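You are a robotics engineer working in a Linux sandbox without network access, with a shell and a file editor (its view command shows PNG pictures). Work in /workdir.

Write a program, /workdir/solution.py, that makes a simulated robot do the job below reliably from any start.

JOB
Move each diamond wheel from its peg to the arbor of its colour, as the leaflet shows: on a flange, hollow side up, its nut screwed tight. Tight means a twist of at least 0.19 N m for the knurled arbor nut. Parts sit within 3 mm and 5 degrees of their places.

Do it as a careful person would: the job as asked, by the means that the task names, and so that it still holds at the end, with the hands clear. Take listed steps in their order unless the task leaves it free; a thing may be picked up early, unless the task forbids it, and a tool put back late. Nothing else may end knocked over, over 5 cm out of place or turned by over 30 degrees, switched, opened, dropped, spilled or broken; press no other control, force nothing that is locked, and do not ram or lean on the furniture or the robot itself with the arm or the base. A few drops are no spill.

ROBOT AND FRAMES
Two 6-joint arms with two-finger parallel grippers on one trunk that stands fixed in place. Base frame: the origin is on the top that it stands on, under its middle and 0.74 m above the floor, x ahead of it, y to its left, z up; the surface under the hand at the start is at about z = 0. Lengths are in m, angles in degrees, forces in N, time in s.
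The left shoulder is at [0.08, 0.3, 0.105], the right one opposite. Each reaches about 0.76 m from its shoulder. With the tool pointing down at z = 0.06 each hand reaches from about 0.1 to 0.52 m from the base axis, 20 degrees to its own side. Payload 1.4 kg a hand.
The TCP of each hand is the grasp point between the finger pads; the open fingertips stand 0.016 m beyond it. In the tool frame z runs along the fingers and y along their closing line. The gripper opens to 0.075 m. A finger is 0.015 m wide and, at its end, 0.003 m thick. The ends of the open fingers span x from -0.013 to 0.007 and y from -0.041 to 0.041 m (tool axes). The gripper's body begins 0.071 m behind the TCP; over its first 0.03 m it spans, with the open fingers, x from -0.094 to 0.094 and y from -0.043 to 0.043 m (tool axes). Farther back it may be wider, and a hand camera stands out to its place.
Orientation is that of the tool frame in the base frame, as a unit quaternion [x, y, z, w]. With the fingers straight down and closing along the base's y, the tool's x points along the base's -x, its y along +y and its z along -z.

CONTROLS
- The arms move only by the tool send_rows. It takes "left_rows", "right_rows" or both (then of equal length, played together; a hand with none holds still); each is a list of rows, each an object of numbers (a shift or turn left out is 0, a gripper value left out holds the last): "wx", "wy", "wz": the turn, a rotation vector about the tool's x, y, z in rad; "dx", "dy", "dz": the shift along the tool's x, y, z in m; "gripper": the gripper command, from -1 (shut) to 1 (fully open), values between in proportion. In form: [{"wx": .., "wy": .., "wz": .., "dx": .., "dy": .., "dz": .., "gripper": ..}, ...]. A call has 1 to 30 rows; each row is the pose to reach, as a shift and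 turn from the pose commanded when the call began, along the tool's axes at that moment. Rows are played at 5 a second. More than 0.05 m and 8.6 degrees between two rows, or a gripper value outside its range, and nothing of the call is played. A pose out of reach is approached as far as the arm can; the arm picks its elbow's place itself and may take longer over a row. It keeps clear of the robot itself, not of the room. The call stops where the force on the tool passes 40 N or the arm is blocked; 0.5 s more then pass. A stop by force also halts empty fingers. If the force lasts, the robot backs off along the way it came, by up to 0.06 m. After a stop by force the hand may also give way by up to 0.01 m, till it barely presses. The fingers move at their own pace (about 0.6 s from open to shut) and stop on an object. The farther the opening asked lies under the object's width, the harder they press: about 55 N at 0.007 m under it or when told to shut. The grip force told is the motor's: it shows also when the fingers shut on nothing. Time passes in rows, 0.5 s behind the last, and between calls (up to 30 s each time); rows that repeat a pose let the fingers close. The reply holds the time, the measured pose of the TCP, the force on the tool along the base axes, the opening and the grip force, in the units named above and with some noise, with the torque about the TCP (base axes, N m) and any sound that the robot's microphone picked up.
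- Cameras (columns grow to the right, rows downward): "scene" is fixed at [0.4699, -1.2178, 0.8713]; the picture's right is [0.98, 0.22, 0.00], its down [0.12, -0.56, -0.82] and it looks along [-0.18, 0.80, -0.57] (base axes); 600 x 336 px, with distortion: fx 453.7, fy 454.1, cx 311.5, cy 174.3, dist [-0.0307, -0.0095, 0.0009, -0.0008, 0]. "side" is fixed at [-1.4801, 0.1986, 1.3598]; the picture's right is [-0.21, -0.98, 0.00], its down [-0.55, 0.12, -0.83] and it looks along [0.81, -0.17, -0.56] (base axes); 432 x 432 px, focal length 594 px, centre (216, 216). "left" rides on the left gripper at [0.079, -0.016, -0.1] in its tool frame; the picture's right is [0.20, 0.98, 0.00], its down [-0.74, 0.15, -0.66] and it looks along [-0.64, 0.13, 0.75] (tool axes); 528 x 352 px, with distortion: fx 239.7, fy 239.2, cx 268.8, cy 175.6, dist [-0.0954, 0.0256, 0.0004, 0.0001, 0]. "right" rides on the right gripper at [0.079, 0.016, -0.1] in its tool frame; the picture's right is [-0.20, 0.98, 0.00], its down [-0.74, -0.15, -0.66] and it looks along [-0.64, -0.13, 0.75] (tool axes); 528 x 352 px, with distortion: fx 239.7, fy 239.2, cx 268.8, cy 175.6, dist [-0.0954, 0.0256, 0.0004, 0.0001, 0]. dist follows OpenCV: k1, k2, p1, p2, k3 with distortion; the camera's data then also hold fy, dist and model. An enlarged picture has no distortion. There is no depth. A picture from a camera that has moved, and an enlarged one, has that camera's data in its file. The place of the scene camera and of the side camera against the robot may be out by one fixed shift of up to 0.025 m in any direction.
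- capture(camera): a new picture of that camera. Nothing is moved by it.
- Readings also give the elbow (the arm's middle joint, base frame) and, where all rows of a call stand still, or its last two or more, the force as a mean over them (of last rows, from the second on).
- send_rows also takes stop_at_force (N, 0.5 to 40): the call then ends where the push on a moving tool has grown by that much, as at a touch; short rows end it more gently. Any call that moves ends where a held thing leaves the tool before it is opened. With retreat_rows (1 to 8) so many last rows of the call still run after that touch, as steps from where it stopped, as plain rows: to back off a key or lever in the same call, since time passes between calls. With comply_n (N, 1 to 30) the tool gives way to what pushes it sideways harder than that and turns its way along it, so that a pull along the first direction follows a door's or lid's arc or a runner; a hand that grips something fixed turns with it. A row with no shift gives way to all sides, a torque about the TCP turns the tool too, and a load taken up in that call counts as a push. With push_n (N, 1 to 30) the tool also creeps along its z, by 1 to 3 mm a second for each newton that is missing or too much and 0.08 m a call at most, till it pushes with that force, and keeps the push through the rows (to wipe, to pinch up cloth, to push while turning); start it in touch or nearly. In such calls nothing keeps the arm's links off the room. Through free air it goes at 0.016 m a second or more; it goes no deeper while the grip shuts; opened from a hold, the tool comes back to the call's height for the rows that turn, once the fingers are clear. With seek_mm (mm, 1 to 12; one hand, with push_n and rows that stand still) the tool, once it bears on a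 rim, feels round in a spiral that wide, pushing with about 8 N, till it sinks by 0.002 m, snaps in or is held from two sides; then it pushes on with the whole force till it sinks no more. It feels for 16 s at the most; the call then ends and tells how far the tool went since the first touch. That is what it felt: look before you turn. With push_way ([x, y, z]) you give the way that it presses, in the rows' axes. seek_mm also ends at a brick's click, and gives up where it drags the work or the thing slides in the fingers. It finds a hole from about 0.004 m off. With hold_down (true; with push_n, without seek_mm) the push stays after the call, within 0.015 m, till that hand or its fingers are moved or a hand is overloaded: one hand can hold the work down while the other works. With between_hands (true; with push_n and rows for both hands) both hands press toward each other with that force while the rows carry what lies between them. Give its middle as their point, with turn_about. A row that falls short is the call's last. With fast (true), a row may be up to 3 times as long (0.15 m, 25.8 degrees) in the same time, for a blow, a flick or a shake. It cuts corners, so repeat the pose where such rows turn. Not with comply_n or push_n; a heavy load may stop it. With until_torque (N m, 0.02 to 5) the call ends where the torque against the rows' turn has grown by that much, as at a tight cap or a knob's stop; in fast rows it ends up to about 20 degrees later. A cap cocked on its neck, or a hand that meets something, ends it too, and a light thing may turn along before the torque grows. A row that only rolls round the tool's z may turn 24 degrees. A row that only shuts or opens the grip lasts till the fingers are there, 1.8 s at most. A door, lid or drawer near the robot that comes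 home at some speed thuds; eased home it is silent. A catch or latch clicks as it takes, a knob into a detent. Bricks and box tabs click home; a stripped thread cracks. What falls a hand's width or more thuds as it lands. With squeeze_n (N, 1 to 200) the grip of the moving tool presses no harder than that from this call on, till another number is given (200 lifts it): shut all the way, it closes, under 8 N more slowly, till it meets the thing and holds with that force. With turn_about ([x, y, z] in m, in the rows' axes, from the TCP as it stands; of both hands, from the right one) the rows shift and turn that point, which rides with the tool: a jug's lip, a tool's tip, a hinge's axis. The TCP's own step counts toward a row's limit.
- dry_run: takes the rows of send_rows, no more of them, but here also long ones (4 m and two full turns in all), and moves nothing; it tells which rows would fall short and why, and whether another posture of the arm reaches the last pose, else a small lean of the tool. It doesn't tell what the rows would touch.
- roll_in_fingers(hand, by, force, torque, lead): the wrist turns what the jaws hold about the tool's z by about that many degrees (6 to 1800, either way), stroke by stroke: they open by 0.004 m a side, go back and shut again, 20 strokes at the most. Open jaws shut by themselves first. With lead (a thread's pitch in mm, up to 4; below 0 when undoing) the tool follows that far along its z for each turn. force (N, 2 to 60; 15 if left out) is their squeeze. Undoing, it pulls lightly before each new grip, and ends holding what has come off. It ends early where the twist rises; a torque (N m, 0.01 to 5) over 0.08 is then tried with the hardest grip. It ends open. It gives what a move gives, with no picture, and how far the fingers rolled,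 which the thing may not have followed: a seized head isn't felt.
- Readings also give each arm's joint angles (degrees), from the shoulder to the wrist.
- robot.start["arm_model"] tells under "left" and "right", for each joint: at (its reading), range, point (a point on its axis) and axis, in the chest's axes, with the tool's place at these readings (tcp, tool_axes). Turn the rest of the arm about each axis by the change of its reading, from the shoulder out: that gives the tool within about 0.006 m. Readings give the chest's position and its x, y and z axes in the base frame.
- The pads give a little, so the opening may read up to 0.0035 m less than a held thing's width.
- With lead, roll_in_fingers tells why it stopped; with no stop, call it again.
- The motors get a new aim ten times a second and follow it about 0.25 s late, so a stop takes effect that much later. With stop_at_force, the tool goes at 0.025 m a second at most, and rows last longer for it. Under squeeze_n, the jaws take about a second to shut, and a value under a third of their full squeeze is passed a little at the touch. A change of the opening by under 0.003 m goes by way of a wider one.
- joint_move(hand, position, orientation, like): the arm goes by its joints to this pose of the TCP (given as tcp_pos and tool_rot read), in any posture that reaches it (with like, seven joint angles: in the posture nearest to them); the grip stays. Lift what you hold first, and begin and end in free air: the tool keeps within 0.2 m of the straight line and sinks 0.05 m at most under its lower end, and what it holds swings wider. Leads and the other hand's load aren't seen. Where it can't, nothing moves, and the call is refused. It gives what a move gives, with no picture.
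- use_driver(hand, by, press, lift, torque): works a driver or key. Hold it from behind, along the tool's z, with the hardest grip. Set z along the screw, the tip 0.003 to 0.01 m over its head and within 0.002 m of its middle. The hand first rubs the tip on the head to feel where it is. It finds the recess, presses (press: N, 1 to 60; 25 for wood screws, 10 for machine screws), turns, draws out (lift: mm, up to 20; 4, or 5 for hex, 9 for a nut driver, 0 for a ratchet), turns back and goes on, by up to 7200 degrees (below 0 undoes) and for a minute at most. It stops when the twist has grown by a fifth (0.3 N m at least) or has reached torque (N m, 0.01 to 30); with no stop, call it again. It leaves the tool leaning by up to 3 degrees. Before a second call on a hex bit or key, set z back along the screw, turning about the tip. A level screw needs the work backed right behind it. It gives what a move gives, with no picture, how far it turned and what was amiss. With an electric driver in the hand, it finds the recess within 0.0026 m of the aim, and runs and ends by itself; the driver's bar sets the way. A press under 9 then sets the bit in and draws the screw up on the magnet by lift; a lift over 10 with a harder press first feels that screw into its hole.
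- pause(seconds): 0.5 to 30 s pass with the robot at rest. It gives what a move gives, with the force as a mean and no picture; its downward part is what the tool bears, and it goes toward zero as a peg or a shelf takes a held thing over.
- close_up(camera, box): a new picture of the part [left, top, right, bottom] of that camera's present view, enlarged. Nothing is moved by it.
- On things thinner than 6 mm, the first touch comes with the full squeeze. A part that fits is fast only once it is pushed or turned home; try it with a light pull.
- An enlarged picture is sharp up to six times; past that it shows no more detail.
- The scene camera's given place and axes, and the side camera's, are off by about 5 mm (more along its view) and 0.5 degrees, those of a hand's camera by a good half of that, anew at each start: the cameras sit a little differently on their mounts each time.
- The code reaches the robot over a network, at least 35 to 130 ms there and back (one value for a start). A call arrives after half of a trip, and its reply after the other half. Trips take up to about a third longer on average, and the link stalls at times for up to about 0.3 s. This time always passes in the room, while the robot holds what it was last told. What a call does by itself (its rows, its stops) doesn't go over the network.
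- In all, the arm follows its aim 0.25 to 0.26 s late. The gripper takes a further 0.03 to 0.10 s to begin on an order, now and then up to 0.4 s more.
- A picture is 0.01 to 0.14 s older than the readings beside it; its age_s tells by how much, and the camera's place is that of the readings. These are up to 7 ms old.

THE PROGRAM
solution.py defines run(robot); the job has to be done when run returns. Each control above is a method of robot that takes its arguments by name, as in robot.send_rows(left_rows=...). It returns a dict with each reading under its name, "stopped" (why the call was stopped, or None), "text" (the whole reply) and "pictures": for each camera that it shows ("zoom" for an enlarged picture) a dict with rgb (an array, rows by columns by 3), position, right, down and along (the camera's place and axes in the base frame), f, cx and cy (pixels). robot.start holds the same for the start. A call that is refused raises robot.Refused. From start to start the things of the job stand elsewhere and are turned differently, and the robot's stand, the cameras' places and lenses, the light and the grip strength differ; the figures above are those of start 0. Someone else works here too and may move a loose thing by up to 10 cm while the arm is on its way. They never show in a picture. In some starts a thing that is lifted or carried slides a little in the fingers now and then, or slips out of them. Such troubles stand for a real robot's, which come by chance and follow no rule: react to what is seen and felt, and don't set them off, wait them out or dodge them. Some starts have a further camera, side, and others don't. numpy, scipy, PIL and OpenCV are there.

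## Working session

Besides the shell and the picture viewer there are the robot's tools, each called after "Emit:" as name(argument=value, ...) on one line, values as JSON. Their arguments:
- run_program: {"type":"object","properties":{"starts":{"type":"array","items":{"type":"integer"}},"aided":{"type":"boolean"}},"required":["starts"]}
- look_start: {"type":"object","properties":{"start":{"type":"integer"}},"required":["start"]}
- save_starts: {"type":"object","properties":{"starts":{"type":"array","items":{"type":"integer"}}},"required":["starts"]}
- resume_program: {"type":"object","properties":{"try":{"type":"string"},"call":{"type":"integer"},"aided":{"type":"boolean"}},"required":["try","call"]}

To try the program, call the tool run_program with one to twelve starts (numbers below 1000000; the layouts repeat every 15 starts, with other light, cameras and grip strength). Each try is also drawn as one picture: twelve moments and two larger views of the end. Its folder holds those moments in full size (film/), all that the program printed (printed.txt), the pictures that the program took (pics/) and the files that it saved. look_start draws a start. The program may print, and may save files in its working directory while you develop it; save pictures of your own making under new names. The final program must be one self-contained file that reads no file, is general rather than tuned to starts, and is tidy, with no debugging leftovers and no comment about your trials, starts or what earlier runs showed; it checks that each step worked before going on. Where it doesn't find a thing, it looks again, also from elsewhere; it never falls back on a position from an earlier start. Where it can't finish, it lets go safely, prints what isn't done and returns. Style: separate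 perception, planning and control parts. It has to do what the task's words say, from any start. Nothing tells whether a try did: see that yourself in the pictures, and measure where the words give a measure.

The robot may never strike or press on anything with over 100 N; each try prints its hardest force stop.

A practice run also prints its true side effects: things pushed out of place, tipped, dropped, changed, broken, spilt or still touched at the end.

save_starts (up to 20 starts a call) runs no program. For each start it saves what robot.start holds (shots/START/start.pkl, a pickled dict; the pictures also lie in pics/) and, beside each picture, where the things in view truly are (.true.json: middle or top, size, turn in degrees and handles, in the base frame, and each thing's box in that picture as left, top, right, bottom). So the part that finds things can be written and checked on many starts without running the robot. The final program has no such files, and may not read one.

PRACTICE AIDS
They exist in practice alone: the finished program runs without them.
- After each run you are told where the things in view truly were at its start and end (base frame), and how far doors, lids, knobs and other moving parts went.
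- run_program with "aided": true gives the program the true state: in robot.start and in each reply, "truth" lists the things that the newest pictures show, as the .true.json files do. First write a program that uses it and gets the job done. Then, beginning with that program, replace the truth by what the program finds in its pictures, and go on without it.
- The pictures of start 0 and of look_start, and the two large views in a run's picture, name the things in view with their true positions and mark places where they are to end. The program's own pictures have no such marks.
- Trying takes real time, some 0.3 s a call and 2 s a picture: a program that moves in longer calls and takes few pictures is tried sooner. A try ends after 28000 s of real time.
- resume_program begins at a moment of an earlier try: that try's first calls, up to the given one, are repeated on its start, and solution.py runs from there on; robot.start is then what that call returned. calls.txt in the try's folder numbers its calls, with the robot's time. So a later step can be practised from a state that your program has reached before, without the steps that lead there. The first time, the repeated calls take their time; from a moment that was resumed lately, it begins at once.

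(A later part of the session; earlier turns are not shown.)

```bash
cd /workdir && wc -l src/*.py && cat src/45_eyes.py
```

```text
   102 src/10_geometry.py
    47 src/15_kinematics.py
   181 src/20_shapes.py
   165 src/30_pictures.py
   207 src/35_search.py
    80 src/40_calibration.py
   207 src/45_eyes.py
   117 src/50_room.py
   152 src/55_motion.py
   133 src/60_grips.py
   178 src/70_arm.py
   374 src/80_job.py
  1943 total

# ---------------------------------------------------------------- perception: looking

Match = namedtuple("Match", "likeness pose")
MET, SURE, PLAIN = 0.48, 0.63, 0.77  # likeness: enough for an expected thing, for a new one, and beyond doubt
LOOSE = spread((0.3 * DEG, 0.3 * DEG, 0), (8 * MM, 8 * MM, 0.3 * MM))
SEATED = spread((0.3 * DEG, 0.3 * DEG, 0), (0.8 * MM, 0.8 * MM, 0.3 * MM))
THREADED = spread((DEG, DEG, 0), (0.5 * MM, 0.5 * MM, 3 * MM))
ASKEW = spread(8 * DEG, 5 * MM)


def is_seen(fit, body, least=0.42):
    return fit.count[body] >= 20 and fit.support[body] >= least


def zoom_box(view, points):
    """A part of a view, of the same proportions, that holds points of the camera's frame."""
    pixels = np.clip(view.project(points), 0, view.size)
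    low, high = pixels.min(0), pixels.max(0)
    size = view.size * np.clip(((high - low) / view.size).max(), 1 / 5, 0.7)
    corner = np.clip((low + high - size) / 2, 0, view.size - size)
    return np.r_[corner, corner + size].astype(int).tolist()


def ball_round(centre, radius):
    return centre + radius * np.vstack([np.roll(circle(8), k, 1) for k in range(3)])


def well_shown(camera, points):
    """Which points a hand's camera sees steeply enough, and clear of its gripper."""
    seen = local(camera, points)
    x, y, z = seen.T
    return (abs(x) < 0.9 * z) & (y > -0.6 * z) & (y < -0.1 * z) & (length(seen) < 2.2 * camera[2, 3])


class Eyes:
    """Takes pictures, and keeps the room and the arms' calibrations true to them."""

    def __init__(self, robot, room, arms):
        self.robot, self.room, self.arms = robot, room, arms

    def enlarge(self, name, shot, points):
        """The shot with an enlargement round some points of the room."""
        whole = shot.views[0]
        box = zoom_box(whole, local(shot.camera, points))
        view = View(self.robot.close_up(camera=name, box=box)["pictures"]["zoom"], whole.balance)
        for blocker in whole.blockers:
            view.block(blocker)
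        return shot._replace(views=[whole, view])

    def capture(self, name, camera, cov):
        view = View(self.robot.capture(camera=name)["pictures"][name])
        for arm in self.arms:
            centres, radii = arm.balls()
            for centre, radius in list(zip(centres, radii))[:6 if arm.name == name else None]:
                view.block(local(camera, ball_round(centre, radius)))
        return Shot([view], camera, cov)

    def look(self, arm, focus=None):
        """A shot from a hand, with its camera set right by the fixtures and seated parts in it."""
        shot = self.capture(arm.name, *arm.model.expect(arm.reading, arm.sense))
        for hull in gripper_hulls(arm.opening):
            shot.views[0].block(local(arm.model.lens(), hull))
        if focus is not None:
            shot = self.enlarge(arm.name, shot, focus)
        arm.model.latest = np.eye(4)
        arm.track_load()
        bodies, marks = self.room.bodies(), self.room.marks()
        doubt = np.sqrt(np.trace(shot.cov[3:, 3:]) + 0.2 ** 2 * np.trace(shot.cov[:3, :3]))
        unsure = doubt > 5 * MM
        camera = align_by_paint(shot.views[0], shot.camera, shot.cov, bodies) if unsure and not arm.load else shot.camera
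        for reach in (np.clip(3 * doubt, 3 * MM, 7 * MM), 10 * MM):
            fit = fit_scene(shot.views, camera, 4 * shot.cov, bodies, reach, marks)
            seen = [body for body in marks if is_seen(fit, body)]
            if sum(body.colour is not None for body in seen) > unsure:
                fit = fit_scene(shot.views, fit.camera, 4 * shot.cov, bodies, 1.5 * MM, seen)
                arm.model.learn(arm.reading, arm.sense, fit.evidence)
                arm.track_load()
                return Shot(shot.views, fit.camera, fit.camera_cov)
        return shot

    def study_fingers(self, arm):
        """Learn from the fingertips' outlines how the camera sits on the gripper."""
        whole = View(self.robot.capture(camera=arm.name)["pictures"][arm.name])
        shot = Shot([whole], *arm.model.expect(None, None))
        shot = self.enlarge(arm.name, shot, ball_round(0 * UP, arm.opening / 2 + 0.02))
        fingers = Body("fingers", finger_shape(arm.opening), shift())
        fit = fit_scene(shot.views, shot.camera, shot.cov + spread(0, MM), [fingers], 6 * MM)
        if is_seen(fit, fingers, 0.65):
            arm.model.learn(None, None, fit.evidence)
        return is_seen(fit, fingers, 0.65)

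    def best_fit(self, shot, part, guesses, cov, reach=4 * MM):
        """The likeness (0 to 1) and pose of the best fit of one part, from guesses at its pose."""
        trial = Body(part.kind, part.shape, None, part.colour, cov)
        trial.held = part.held
        others = [body for body in self.room.bodies() if body is not part]
        best = Match(0, part.pose)
        for trial.pose in guesses:
            fit = fit_scene(shot.views, shot.camera, spread(0, 0), others + [trial], reach, [trial])
            support = fit.support[trial] * min(fit.count[trial] / 40, 1)
            likeness = np.sqrt(support * outline_share(shot, part, fit.poses[trial], others))
            if likeness > best.likeness + 0.03:
                best = Match(likeness, fit.poses[trial])
            if likeness > PLAIN:
                break
        return best

    def measure(self, arm, part):
        """Look closely at a part where it is believed to lie. Tells whether it is there."""
        shot = self.look(arm, ball_round(part.middle, part.shape.radius + 0.022))
        sway = np.sqrt(np.diag(shot.cov[3:, 3:] + 0.15 ** 2 * shot.cov[:3, :3]))
        guesses = [part.pose] + slide_match(shot, part, [part.pose], 20 * MM)
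        match = self.best_fit(shot, part, guesses, part.cov + spread(0, sway))
        if match.likeness < (MET if part.seat else PLAIN):
            fresh = self.identify(shot, part, part.middle)
            match = fresh if fresh.likeness > max(SURE, match.likeness + 0.08) else match
        if match.likeness >= MET:
            self.room.place(part, match.pose)
        else:
            self.room.lose(part)
        self.review(shot, part)
        return match.likeness >= MET

    def review(self, shot, measured=None):
        """Miss the loose parts that a hand's camera should show plainly, and does not."""
        shot, eye = shot._replace(views=shot.views[:1]), shot.camera[:3, 3]
        for part in [part for part in self.room.parts if not (part.seat or part.held or part is measured)]:
            rim = part.middle + circle(8) * 0.025
            if well_shown(shot.camera, rim).all() and self.room.in_sight(rim, eye, [part]).all():
                guesses = [part.pose] + slide_match(shot, part, [part.pose], 10 * MM)
                if self.best_fit(shot, part, guesses, part.cov).likeness < 0.8 * MET:
                    self.room.lose(part)

    def measure_load(self, arm, focus=()):
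        """See how the held part sits in the fingers. Tells whether it was seen."""
        part, hold = arm.load
        arm.track_load()
        shot = self.look(arm, np.vstack([ball_round(part.middle, part.shape.radius + 0.012), *focus]))
        tool = shot.camera @ inverse(arm.model.lens())
        axes = np.kron(np.eye(2), tool[:3, :3])
        cov = axes @ spread(np.array((1.5, 3, 1.5)) * DEG, np.array((5, 1.5, 5)) * MM) @ axes.T
        slips = [shift()] + [hinge(1, turn * DEG, (x * MM, 0, z * MM)) for turn in (0, 15, -15)
                             for x, z in ((0, 6), (7, 2), (-7, 2), (0, -4), (0, 12))]
        match = self.best_fit(shot, part, [tool @ slip @ hold for slip in slips], cov, 5 * MM)
        if match.likeness >= MET:
            part.pose, arm.load = match.pose, (part, inverse(tool) @ match.pose)
        return match.likeness >= MET

    def identify(self, shot, part, spot):
        """The match of a part that shows at a spot: upright on the bench or, once it has been handled, anyhow."""
        eye, half = shot.camera[:3, 3], part.shape.height / 2
        foot = eye + (spot - eye) * (eye[2] - half) / (eye[2] - spot[2]) - UP * half
        level = self.best_fit(shot, part, slide_match(shot, part, [shift(*foot)], 30 * MM), spread(0, (5 * MM, 5 * MM, 0)))
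        if level.likeness > PLAIN or part.pose is None:
            return level
        frames = [shift(*spot) @ turn @ shift(z=-half) for turn in [shift()] + resting_turns(part)]
        frames = slide_match(shot, part, self.room.settle(part, frames, eye), 20 * MM)[:5]
        along = np.r_[0, 0, 0, unit(spot - eye)] * 4.9 * MM
        for _ in range(2):
            askew = self.best_fit(shot, part, self.room.settle(part, frames, eye), ASKEW - np.outer(along, along))
            frames = [askew.pose]
        edge_on = part.kind == "flange" and unit(local(askew.pose, eye))[2] < 0.45
        return askew if askew.likeness > level.likeness + 0.08 and not edge_on else level

    def overlook(self, name):
        """Look for the missing parts in enlarged quarters of a fixed camera's view of the bench."""
        room = self.room
        shot = self.capture(name, *room.cameras[name])
        for xs, ys in itertools.product(((-0.5, 0), (-0.05, 0.45)), ((-0.3, 0.05), (0, 0.38))):
            if room.missing:
                shot = self.enlarge(name, shot, list(itertools.product(xs, ys, (0, 0.05))))
                fit = fit_scene(shot.views, shot.camera, 4 * shot.cov, room.bodies(), 4 * MM, room.marks())
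                self.search(name, shot._replace(camera=fit.camera))

    def search(self, name, shot):
        """Look for the missing parts in a shot: on the arbors and pegs, then wherever one may show."""
        room, spots, eye = self.room, {}, shot.camera[:3, 3]
        if name != "side" and any(part.pose is not None for part in room.missing):
            leaflet = find_leaflet([shot], room.leaflet.pose, (0.03, 0.04, 12 * DEG))
            room.leaflet.pose = room.leaflet.pose if leaflet is None else leaflet
        for part in list(room.missing):
            match = self.best_fit(shot, part, room.seats_near(part), SEATED)
            if str(part) not in spots:
                likely = np.reshape(likely_spots(shot, part), (-1, 3))
                tops = likely + UP * part.shape.height / 2
                free = (room.distance(tops, room.fixtures) > 2 * MM) & room.in_sight(tops, eye, room.fixtures)
                spots[str(part)] = list(likely[free][:4])
            while match.likeness < SURE and spots[str(part)]:
                spot = spots[str(part)].pop(0)
                if all(length((spot - other.middle)[:2]) > 0.03 for other in room.parts):
                    match = self.examine(name, shot, part, spot)
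            if match.likeness >= SURE:
                room.place(part, match.pose)

    def examine(self, name, shot, part, spot):
        """The match at a spot, less where the part could not be or has been missed before."""
        shot = self.enlarge(name, shot, ball_round(spot, part.shape.radius + 0.025))
        likeness, frame = self.identify(shot, part, spot)
        if likeness < MET:
            return Match(0, frame)
        middle = carry(frame, UP * part.shape.height / 2)
        likeness *= self.room.distance(carry(frame, part.shape.skin), [self.room.leaflet]).min() > -6 * MM
        if part.kind == "nut":
            likeness *= 1.3 - 0.55 * brightness(shot, middle + 0.75 * (carry(frame, part.shape.skin) - middle))
        misses = sum(kind == part.kind and length(middle - place) < 0.015 for kind, place in self.room.missed)
        return Match(likeness - 0.04 * np.clip(misses - 1, 0, 3), frame)
```

```bash
cd /workdir && cat src/80_job.py
```

```text
# ----------------------------------------------------------------- control: the skills

def upright_at(arm, point, wanted=UP):
    """The tool's pose that puts the held part's foot at a point, with its axis as wanted."""
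    part = arm.tool @ arm.load[1]
    part = nudge(part, np.r_[np.cross(part[:3, 2], wanted), point - part[:3, 3]])
    return part @ inverse(arm.load[1])


class Skills:
    """What one hand does with a part: take it, put it down, set it on an arbor, screw it tight."""

    def __init__(self, room, eyes, arm):
        self.room, self.eyes, self.arm = room, eyes, arm

    def approach(self, reach):
        """Travel to the posture from which the hand is to come down."""
        self.arm.travel_to(reach.joints, onward=[self.arm.model.joints_for(reach.place @ inverse(reach.grip.hold))])

    def take(self, part, pick):
        """Take a part as planned. Tells whether it still lay as the plan has it."""
        arm = self.arm
        arm.set_jaws(pick.opening)
        self.approach(pick)
        missing = len(self.room.missing)
        if not self.eyes.measure(arm, part) or len(self.room.missing) > missing:
            return False
        turn, moved = np.cross(pick.place[:3, 2], part.pose[:3, 2]), part.at - pick.place[:3, 3]
        tool = nudge(pick.place, np.r_[turn, moved]) @ inverse(pick.grip.hold)
        if length(moved) > 6 * MM or length(turn) > 6 * DEG:
            return False
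        pads = np.array((0, 0, 0.01))
        arm.trim(pads, carry(tool, pads) + UP * PICK_RISE, 2.5 * MM, 12 * MM)
        arm.slide_to(shift(z=2.5 * MM) @ tool)
        arm.trim(pads, carry(tool, pads), 1.2 * MM, 1.3 * MM)
        arm.mover.shunned.append(arm.model.joints_for(tool))         # should this fail, try another way next
        if length(carry(arm.tool, pads) - carry(tool, pads)) > 5 * MM:
            raise Setback(f"the fingers did not get round the {part}")
        arm.set_jaws(0, squeeze_n=200)
        if abs(arm.opening - pick.grip.width) > 4 * MM:
            arm.set_jaws(pick.opening)
            raise Setback(f"the fingers did not close on the {part}")
        arm.mover.shunned.clear()
        hold = inverse(arm.tool) @ part.pose
        hold = nudge(hold, np.r_[np.cross(hold[:3, 2], hold[:3, 2] * (1, 0, 1)), 0, pick.grip.hold[1, 3] - hold[1, 3], 0])
        post = self.room.post_in(part)
        part.held, part.seat, arm.load, arm.grip = True, None, (part, hold), pick.grip
        arm.rise(max(PICK_RISE, post.shape.height + HOVER - part.at[2] if post else 0))
        return True

    def see_load(self, goal):
        part = self.arm.load[0]
        if not self.arm.holds():
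            raise Setback(f"the {part} slipped out of the fingers")
        focus = [ball_round(goal.arbor.at + UP * 0.02, 0.04)] if goal.arbor else []
        if not self.eyes.measure_load(self.arm, focus) and goal.arbor:
            raise Setback(f"the {part} does not show clearly in the fingers")

    def put(self, goal):
        """Carry the held part to a goal, let it go there and see that it stays."""
        arm, part = self.arm, self.arm.load[0]
        for _ in range(3):
            hold = arm.load[1]
            ways = reaches(arm.mover, arm.grip._replace(hold=hold), goal.pose, goal.rise, spare=0)
            if not ways:
                raise Setback(f"the {part} cannot be put down as it is held")
            self.approach(ways[0])
            self.see_load(goal)
            if length(gap(hold, arm.load[1]) * (0.05, 0.05, 0.05, 1, 1, 1)) < 8 * MM:
                break
        if goal.arbor:
            self.thread_on(goal)
        self.lower(goal)
        arm.set_jaws(ways[0].opening)
        arm.load = None
        self.room.place(part, goal.pose)
        if part.kind != "nut" or not goal.arbor:
            arm.rise(goal.rise)
        if not self.eyes.measure(arm, part) or part.seat is not goal.arbor:
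            raise Setback(f"the {part} did not come to rest as it should")

    def thread_on(self, goal):
        """Bring the held part's bore over the stud and down until the stud is inside."""
        arm, top = self.arm, goal.arbor.at + UP * STUD_TOP
        for aside in np.vstack([0 * UP, circle(4) * 1.3 * MM]) @ arm.tool[:3, :3].T * (1, 1, 0):
            arm.slide_to(upright_at(arm, top + UP * 8 * MM))
            self.see_load(goal)
            mouth = arm.load[1][:3, 3]
            sinking = arm.swings(mouth)[1]
            arm.trim(mouth, top + aside + sinking * 4.5 * MM / sinking[2], 0.6 * MM, 2 * MM)
            pressed = arm.raised((top - carry(arm.tool, mouth))[2] - 9 * MM)
            arm.follow([pressed], 3 * MM, free=False)
            for radius in (2 * MM, 5 * MM, 0):
                if carry(arm.tool, mouth)[2] < top[2] - 5 * MM:
                    return
                if radius:
                    rocking = circle(8)[:, :2] * radius / length(arm.swings(mouth)[3:5]) @ np.eye(6)[3:5]
                    arm.follow([pressed, *(pressed + rocking), pressed], radius * 0.5, free=False)
            arm.rise(HOVER)
        raise Setback(f"the {arm.load[0]} did not go over the stud")

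    def lower(self, goal):
        """Let the held part down until it is on its seat, or all but."""
        arm, foot = self.arm, goal.pose[:3, 3]
        for press in (0, 2 * MM, 4 * MM):
            arm.slide_to(upright_at(arm, foot - UP * press, goal.pose[:3, 2]), free=False)
            if (arm.tool @ arm.load[1])[2, 3] < foot[2] + 1.5 * MM:
                break

    def screw(self, nut):
        """Run a nut down its thread stroke by stroke, until it is on the wheel and stands the twist."""
        arm, arbor = self.arm, nut.seat
        ways = plan_stroke(arm.mover, nut, arbor)
        if len(ways) < 6:
            raise Setback("the hand has no room to turn the nut")
        hold, middle = ways[0].grip.hold, len(ways) // 2
        opening = ways[0].grip.width + 18 * MM

        def postures(height):
            return arm.model.joints_for(np.array([shift(z=height - SEATS["nut"]) @ way.place @ inverse(hold) for way in ways]))

        def take_hold(index, height, squeeze):
            stroke = postures(height + MM)
            here = np.argmin(abs(stroke[:, 5] - arm.joints[5]))
            arm.follow(stroke[np.linspace(here, index, abs(here - index) + 1).round().astype(int)], 0.033)
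            arm.trim(hold[:3, 3], arbor.at + UP * (height + MM), 1.8 * MM, 2.5 * MM)
            arm.set_jaws(0, squeeze_n=squeeze)
            if abs(arm.opening - ways[0].grip.width) > 4 * MM:
                arm.set_jaws(opening)
                raise Setback("the fingers did not close on the nut")

        if length(arm.tool[:3, 3] - carry(nut.pose, UP * 0.04)) > 0.012:
            above = reaches(arm.mover, ways[0].grip, nut.pose, PICK_RISE, [nut])
            if not above:
                raise Setback("the hand has no room above the nut")
            arm.travel_to(above[0].joints, opening)
            arm.slide_to(above[0].place @ inverse(hold))
        arm.set_jaws(opening)
        height = np.clip(nut.at[2], SEATS["nut"], THREAD_TOP)
        advance = THREAD_LEAD * (len(ways) - 1) / 48
        for _ in range(int(10 * MM / advance)):
            take_hold(0, height, TURNING_SQUEEZE)
            height = max(height - advance, SEATS["nut"])
            arm.follow(postures(height - 1.5 * MM), 0.033, free=False)
            resisted = -arm.twist > 0.2
            arm.set_jaws(opening)
            if resisted:
                take_hold(middle - 1, height, 200)
                twist = self.test_twist(arbor)
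                arm.set_jaws(opening)
                if twist > PROOF_TWIST:
                    break
        else:
            twist = 0
        arm.rise(PICK_RISE)
        self.room.place(nut, shift(z=height) @ arbor.pose)
        if not self.eyes.measure(arm, nut) or nut.seat is not arbor or nut.at[2] > SEATS["nut"] + 2.5 * MM:
            raise Setback("the nut did not come down on the wheel")
        if twist <= PROOF_TWIST:
            raise Setback("the nut did not get tight")
        nut.tight = True

    def test_twist(self, arbor):
        """Turn the held nut a little farther. Gives the twist that it stood."""
        arm = self.arm
        tool, offset = arm.tool, arm.command - arm.joints
        for turn in np.arange(4, 21, 2) * DEG:
            turned = arbor.pose @ hinge(2, -turn) @ inverse(arbor.pose) @ tool
            arm.play([arm.model.joints_for(turned) + offset] * 3)
            if -arm.twist > PROOF_TWIST:
                break
        return -arm.twist


TURNING_SQUEEZE = 25                 # N: the pads slip on the knurl before the thread takes harm
PROOF_TWIST = 0.55                   # N m as read: the 0.19 asked for, the wrist's friction and a margin


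# -------------------------------------------------------------------- control: the job

def first_look(pictures):
    """The room as some pictures show it, or None where the station does not show in them."""
    views = {name: View(picture) for name, picture in pictures.items()}
    cameras = {name: camera_pose(picture) for name, picture in pictures.items()}
    plate = find_plate(views.values(), cameras.values())
    if plate is None:
        return None
    room = Room(inverse(plate))
    shots = {name: Shot([views[name]], room.stand @ cameras[name], spread((3 if name in FEET else 1) * DEG, 19 * MM))
             for name in views}
    for arbor, colour in zip(room.arbors, colour_order(shots.values(), 0, 15 * MM)):
        arbor.colour = colour
    for peg, colour in zip(room.pegs, colour_order(shots.values(), PEG_ROW, 38 * MM)):
        room.missing.append(Body("wheel", WHEEL, None, colour))
        room.place(room.missing[0], shift(z=PEG_SEAT) @ peg.pose)
    room.missing = [Body(kind, SHAPES[kind], None) for kind in ("nut", "flange") for _ in room.arbors]
    aligned = {}
    for name, shot in shots.items():
        camera = align_by_paint(views[name], shot.camera, shot.cov, room.bodies())
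        fit = fit_scene(shot.views, camera, shot.cov, room.bodies(), 5 * MM)
        if sum(is_seen(fit, body) for body in room.bodies() if body.colour is not None) >= 2:
            aligned[name] = Shot(shot.views, fit.camera, fit.camera_cov)
    leaflet = find_leaflet([shot for name, shot in aligned.items() if name != "side"], room.leaflet.pose, (0.13, 0.056, 8 * DEG))
    if leaflet is None:
        return None
    plates = np.array([cameras[name] @ inverse(shot.camera) for name, shot in aligned.items()])
    row = np.array([0.1 if name in FEET else 1 for name in aligned]) @ plates[:, :3, 0]
    room.stand = inverse(hinge(2, np.arctan2(row[1], row[0]), plates[:, :3, 3].mean(0) * (1, 1, 0)))
    room.leaflet.pose = leaflet
    room.cameras = {name: shot[1:] for name, shot in aligned.items() if name not in FEET}
    return room


class Job:
    """The whole job: look round, then flanges, wheels and nuts, each step tried again if it fails."""

    def __init__(self, robot, room):
        self.robot, self.room = robot, room
        self.arms = sorted((Arm(robot, name, room) for name in FEET), key=lambda arm: length(arm.model.foot[:2, 3]))
        self.eyes = Eyes(robot, room, self.arms)
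        self.random = np.random.default_rng(0)
        self.working, self.awake = None, []
        self.setbacks = Counter()    # for each part, and for each kind when nothing could be done
        self.given_up = set()        # parts that a whole survey did not find

    def use(self, arm):
        """Make an arm the working one: the other goes to rest, and this one gets to know itself."""
        other = next(each for each in self.arms if each is not arm)
        if self.working is not arm:
            other.mover.other_arm = arm.balls()
            other.travel_to(other.mover.rest_posture())
            arm.mover.other_arm = other.balls()
            other.mover.other_arm = arm.mover.balls(arm.mover.rest_posture(), arm.mover.hand_balls(FULL_OPENING))
            self.working = arm
        if arm not in self.awake:
            self.wake(arm)
        return Skills(self.room, self.eyes, arm)

    def wake(self, arm):
        """Look at the station and at the fingers from several postures, to learn the arm's errors."""
        marks = np.array([post.at + UP * 0.075 for post in self.room.arbors + self.room.pegs])
        views = fingers = 0
        for turn in range(10):
            arm.travel_to(arm.mover.viewpoint(marks, np.ones(len(marks)), self.random), (0.045, 0.025, 0.06)[turn % 3])
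            known = len(arm.model.sightings)
            shot = self.eyes.look(arm)
            if len(arm.model.sightings) > known:
                views += 1
                self.eyes.review(shot)
                self.eyes.search(arm.name, shot)
            fingers += fingers < 3 and self.eyes.study_fingers(arm)
            if views >= 4 and (fingers >= 3 or turn >= 6):
                self.awake.append(arm)
                as_read = self.room.stand @ FEET[arm.name] @ link_poses(MIDDLE_POSTURE)[-1]
                self.room.stand = shift(*gap(as_read, arm.model.tool(MIDDLE_POSTURE))[3:5]) @ self.room.stand
                return
        raise Setback(f"the {arm.name} hand's camera does not see the station")

    def survey(self, enough):
        """Look over the bench, from one place after another, until enough has been found."""
        room, arm = self.room, self.working
        cells = level_grid((-0.48, -0.3), (0.44, 0.38), 0.02, 0.03).reshape(-1, 3)
        cells = cells[room.distance(cells) > 5 * MM]
        weights = sum(np.exp(-(length(cells - (0, 0.05, 0)) / 0.45) ** 2) if part.pose is None
                      else 0.1 + 10 * np.exp(-(length((cells - part.at)[:, :2]) / 0.11) ** 2) for part in room.missing)
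        for turn in range(17):
            for name in room.cameras if turn % 4 == 3 and not enough() else ():
                self.eyes.overlook(name)
            if enough():
                return
            if turn in (9, 13):
                arm = self.use(next(each for each in self.arms if each is not arm)).arm
            if turn:
                arm.travel_to(arm.mover.viewpoint(cells, weights, self.random))
            shot = self.eyes.look(arm)
            self.eyes.search(arm.name, shot)
            if turn:
                weights = weights * np.where(well_shown(shot.camera, cells) & room.in_sight(cells, shot.camera[:3, 3]), 0.1, 1)

    def choices(self, kind):
        """Pairs of a loose part and an arbor that is ready for it, the most promising first."""
        room, below = self.room, list(SHAPES)[:list(SHAPES).index(kind)]
        arbors = [a for a in room.arbors if not room.on(a, kind) and all(room.on(a, lower) for lower in below)]
        pairs = [(part, arbor) for part in room.all_of(kind) for arbor in arbors
                 if part.seat not in room.arbors and part.colour in (None, arbor.colour)]
        foot = self.arms[0].model.foot[:3, 3]
        return sorted(pairs, key=lambda pair: (self.setbacks[pair[0]], length(pair[0].at - foot), -length(pair[1].at - foot)))

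    def step(self, kind):
        """One piece of work towards having that kind of part on every arbor."""
        room = self.room
        if self.working and self.working.load:
            return self.recover()
        for nut in room.all_of("nut") if kind == "nut" else ():
            if nut.seat in room.arbors and not nut.tight and self.setbacks[nut] < 8:
                self.setbacks[nut] += 1
                return self.use(self.arms[0]).screw(nut)
        if set(room.missing) - self.given_up:
            self.use(self.working or self.arms[0])
            self.survey(lambda: not set(room.missing) - self.given_up)
            self.given_up = set(room.missing)
        for part, arbor in self.choices(kind):
            transfer = plan_transfer(room, self.arms, part, arbor)
            if transfer and transfer.arm not in self.awake:
                return self.use(transfer.arm)
            if transfer:
                skills = self.use(transfer.arm)
                self.setbacks[part] += 1
                if skills.take(part, transfer.pick):
                    skills.put(transfer.goal)
                self.setbacks[part] -= 1
                return None
        self.start_afresh(kind)
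        raise Setback(f"no {kind} can be brought to its arbor")

    def start_afresh(self, kind):
        """Forget what has failed, and where the loose parts of a kind lie."""
        self.setbacks[kind] += 1
        self.given_up = set()
        for arm in self.arms:
            arm.mover.shunned.clear()
        for part in self.room.all_of(kind):
            if not part.seat:
                self.room.lose(part)

    def recover(self):
        """After a setback: get the hand clear, and put down what it still holds."""
        arm = self.working
        if arm is None:
            return
        arm.track_load()
        if arm.load and not arm.holds():
            self.room.lose(arm.load[0])
            arm.load = None
        if not arm.load and arm.opening < 5 * MM:
            arm.set_jaws(0.02)
        low = arm.mover.height(arm.joints, arm.mover.hand_balls(arm.opening, arm.load))
        if low < STUD_TOP + 5 * MM:
            arm.rise(STUD_TOP + HOVER - low)
        if arm.load:
            Skills(self.room, self.eyes, arm).put(plan_put_down(self.room, arm))

    def undone(self, kind):
        return [arbor for arbor in self.room.arbors
                if not self.room.on(arbor, kind) or (kind == "nut" and not self.room.on(arbor, kind).tight)]

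    def attempt(self, action, *arguments):
        for _ in range(3):
            try:
                return action(*arguments)
            except (Setback, self.robot.Refused) as trouble:
                print(f"Setback: {trouble}.")
                action, arguments = self.recover, ()

    def work(self):
        for name in self.room.cameras:
            self.eyes.overlook(name)
        self.attempt(self.use, self.arms[0])
        self.attempt(self.survey, lambda: not self.room.missing)
        for kind in SHAPES:
            for _ in range(45):
                if not self.undone(kind) or self.setbacks[kind] > 2:
                    break
                self.attempt(self.step, kind)
        self.attempt(lambda: self.working.travel_to(self.working.mover.rest_posture()))
        for kind in SHAPES:
            for arbor in self.undone(kind):
                print(f"Not done: the {kind} of the {arbor}.")


def run(robot):
    room = first_look(robot.start["pictures"])
    Job(robot, room).work()
```

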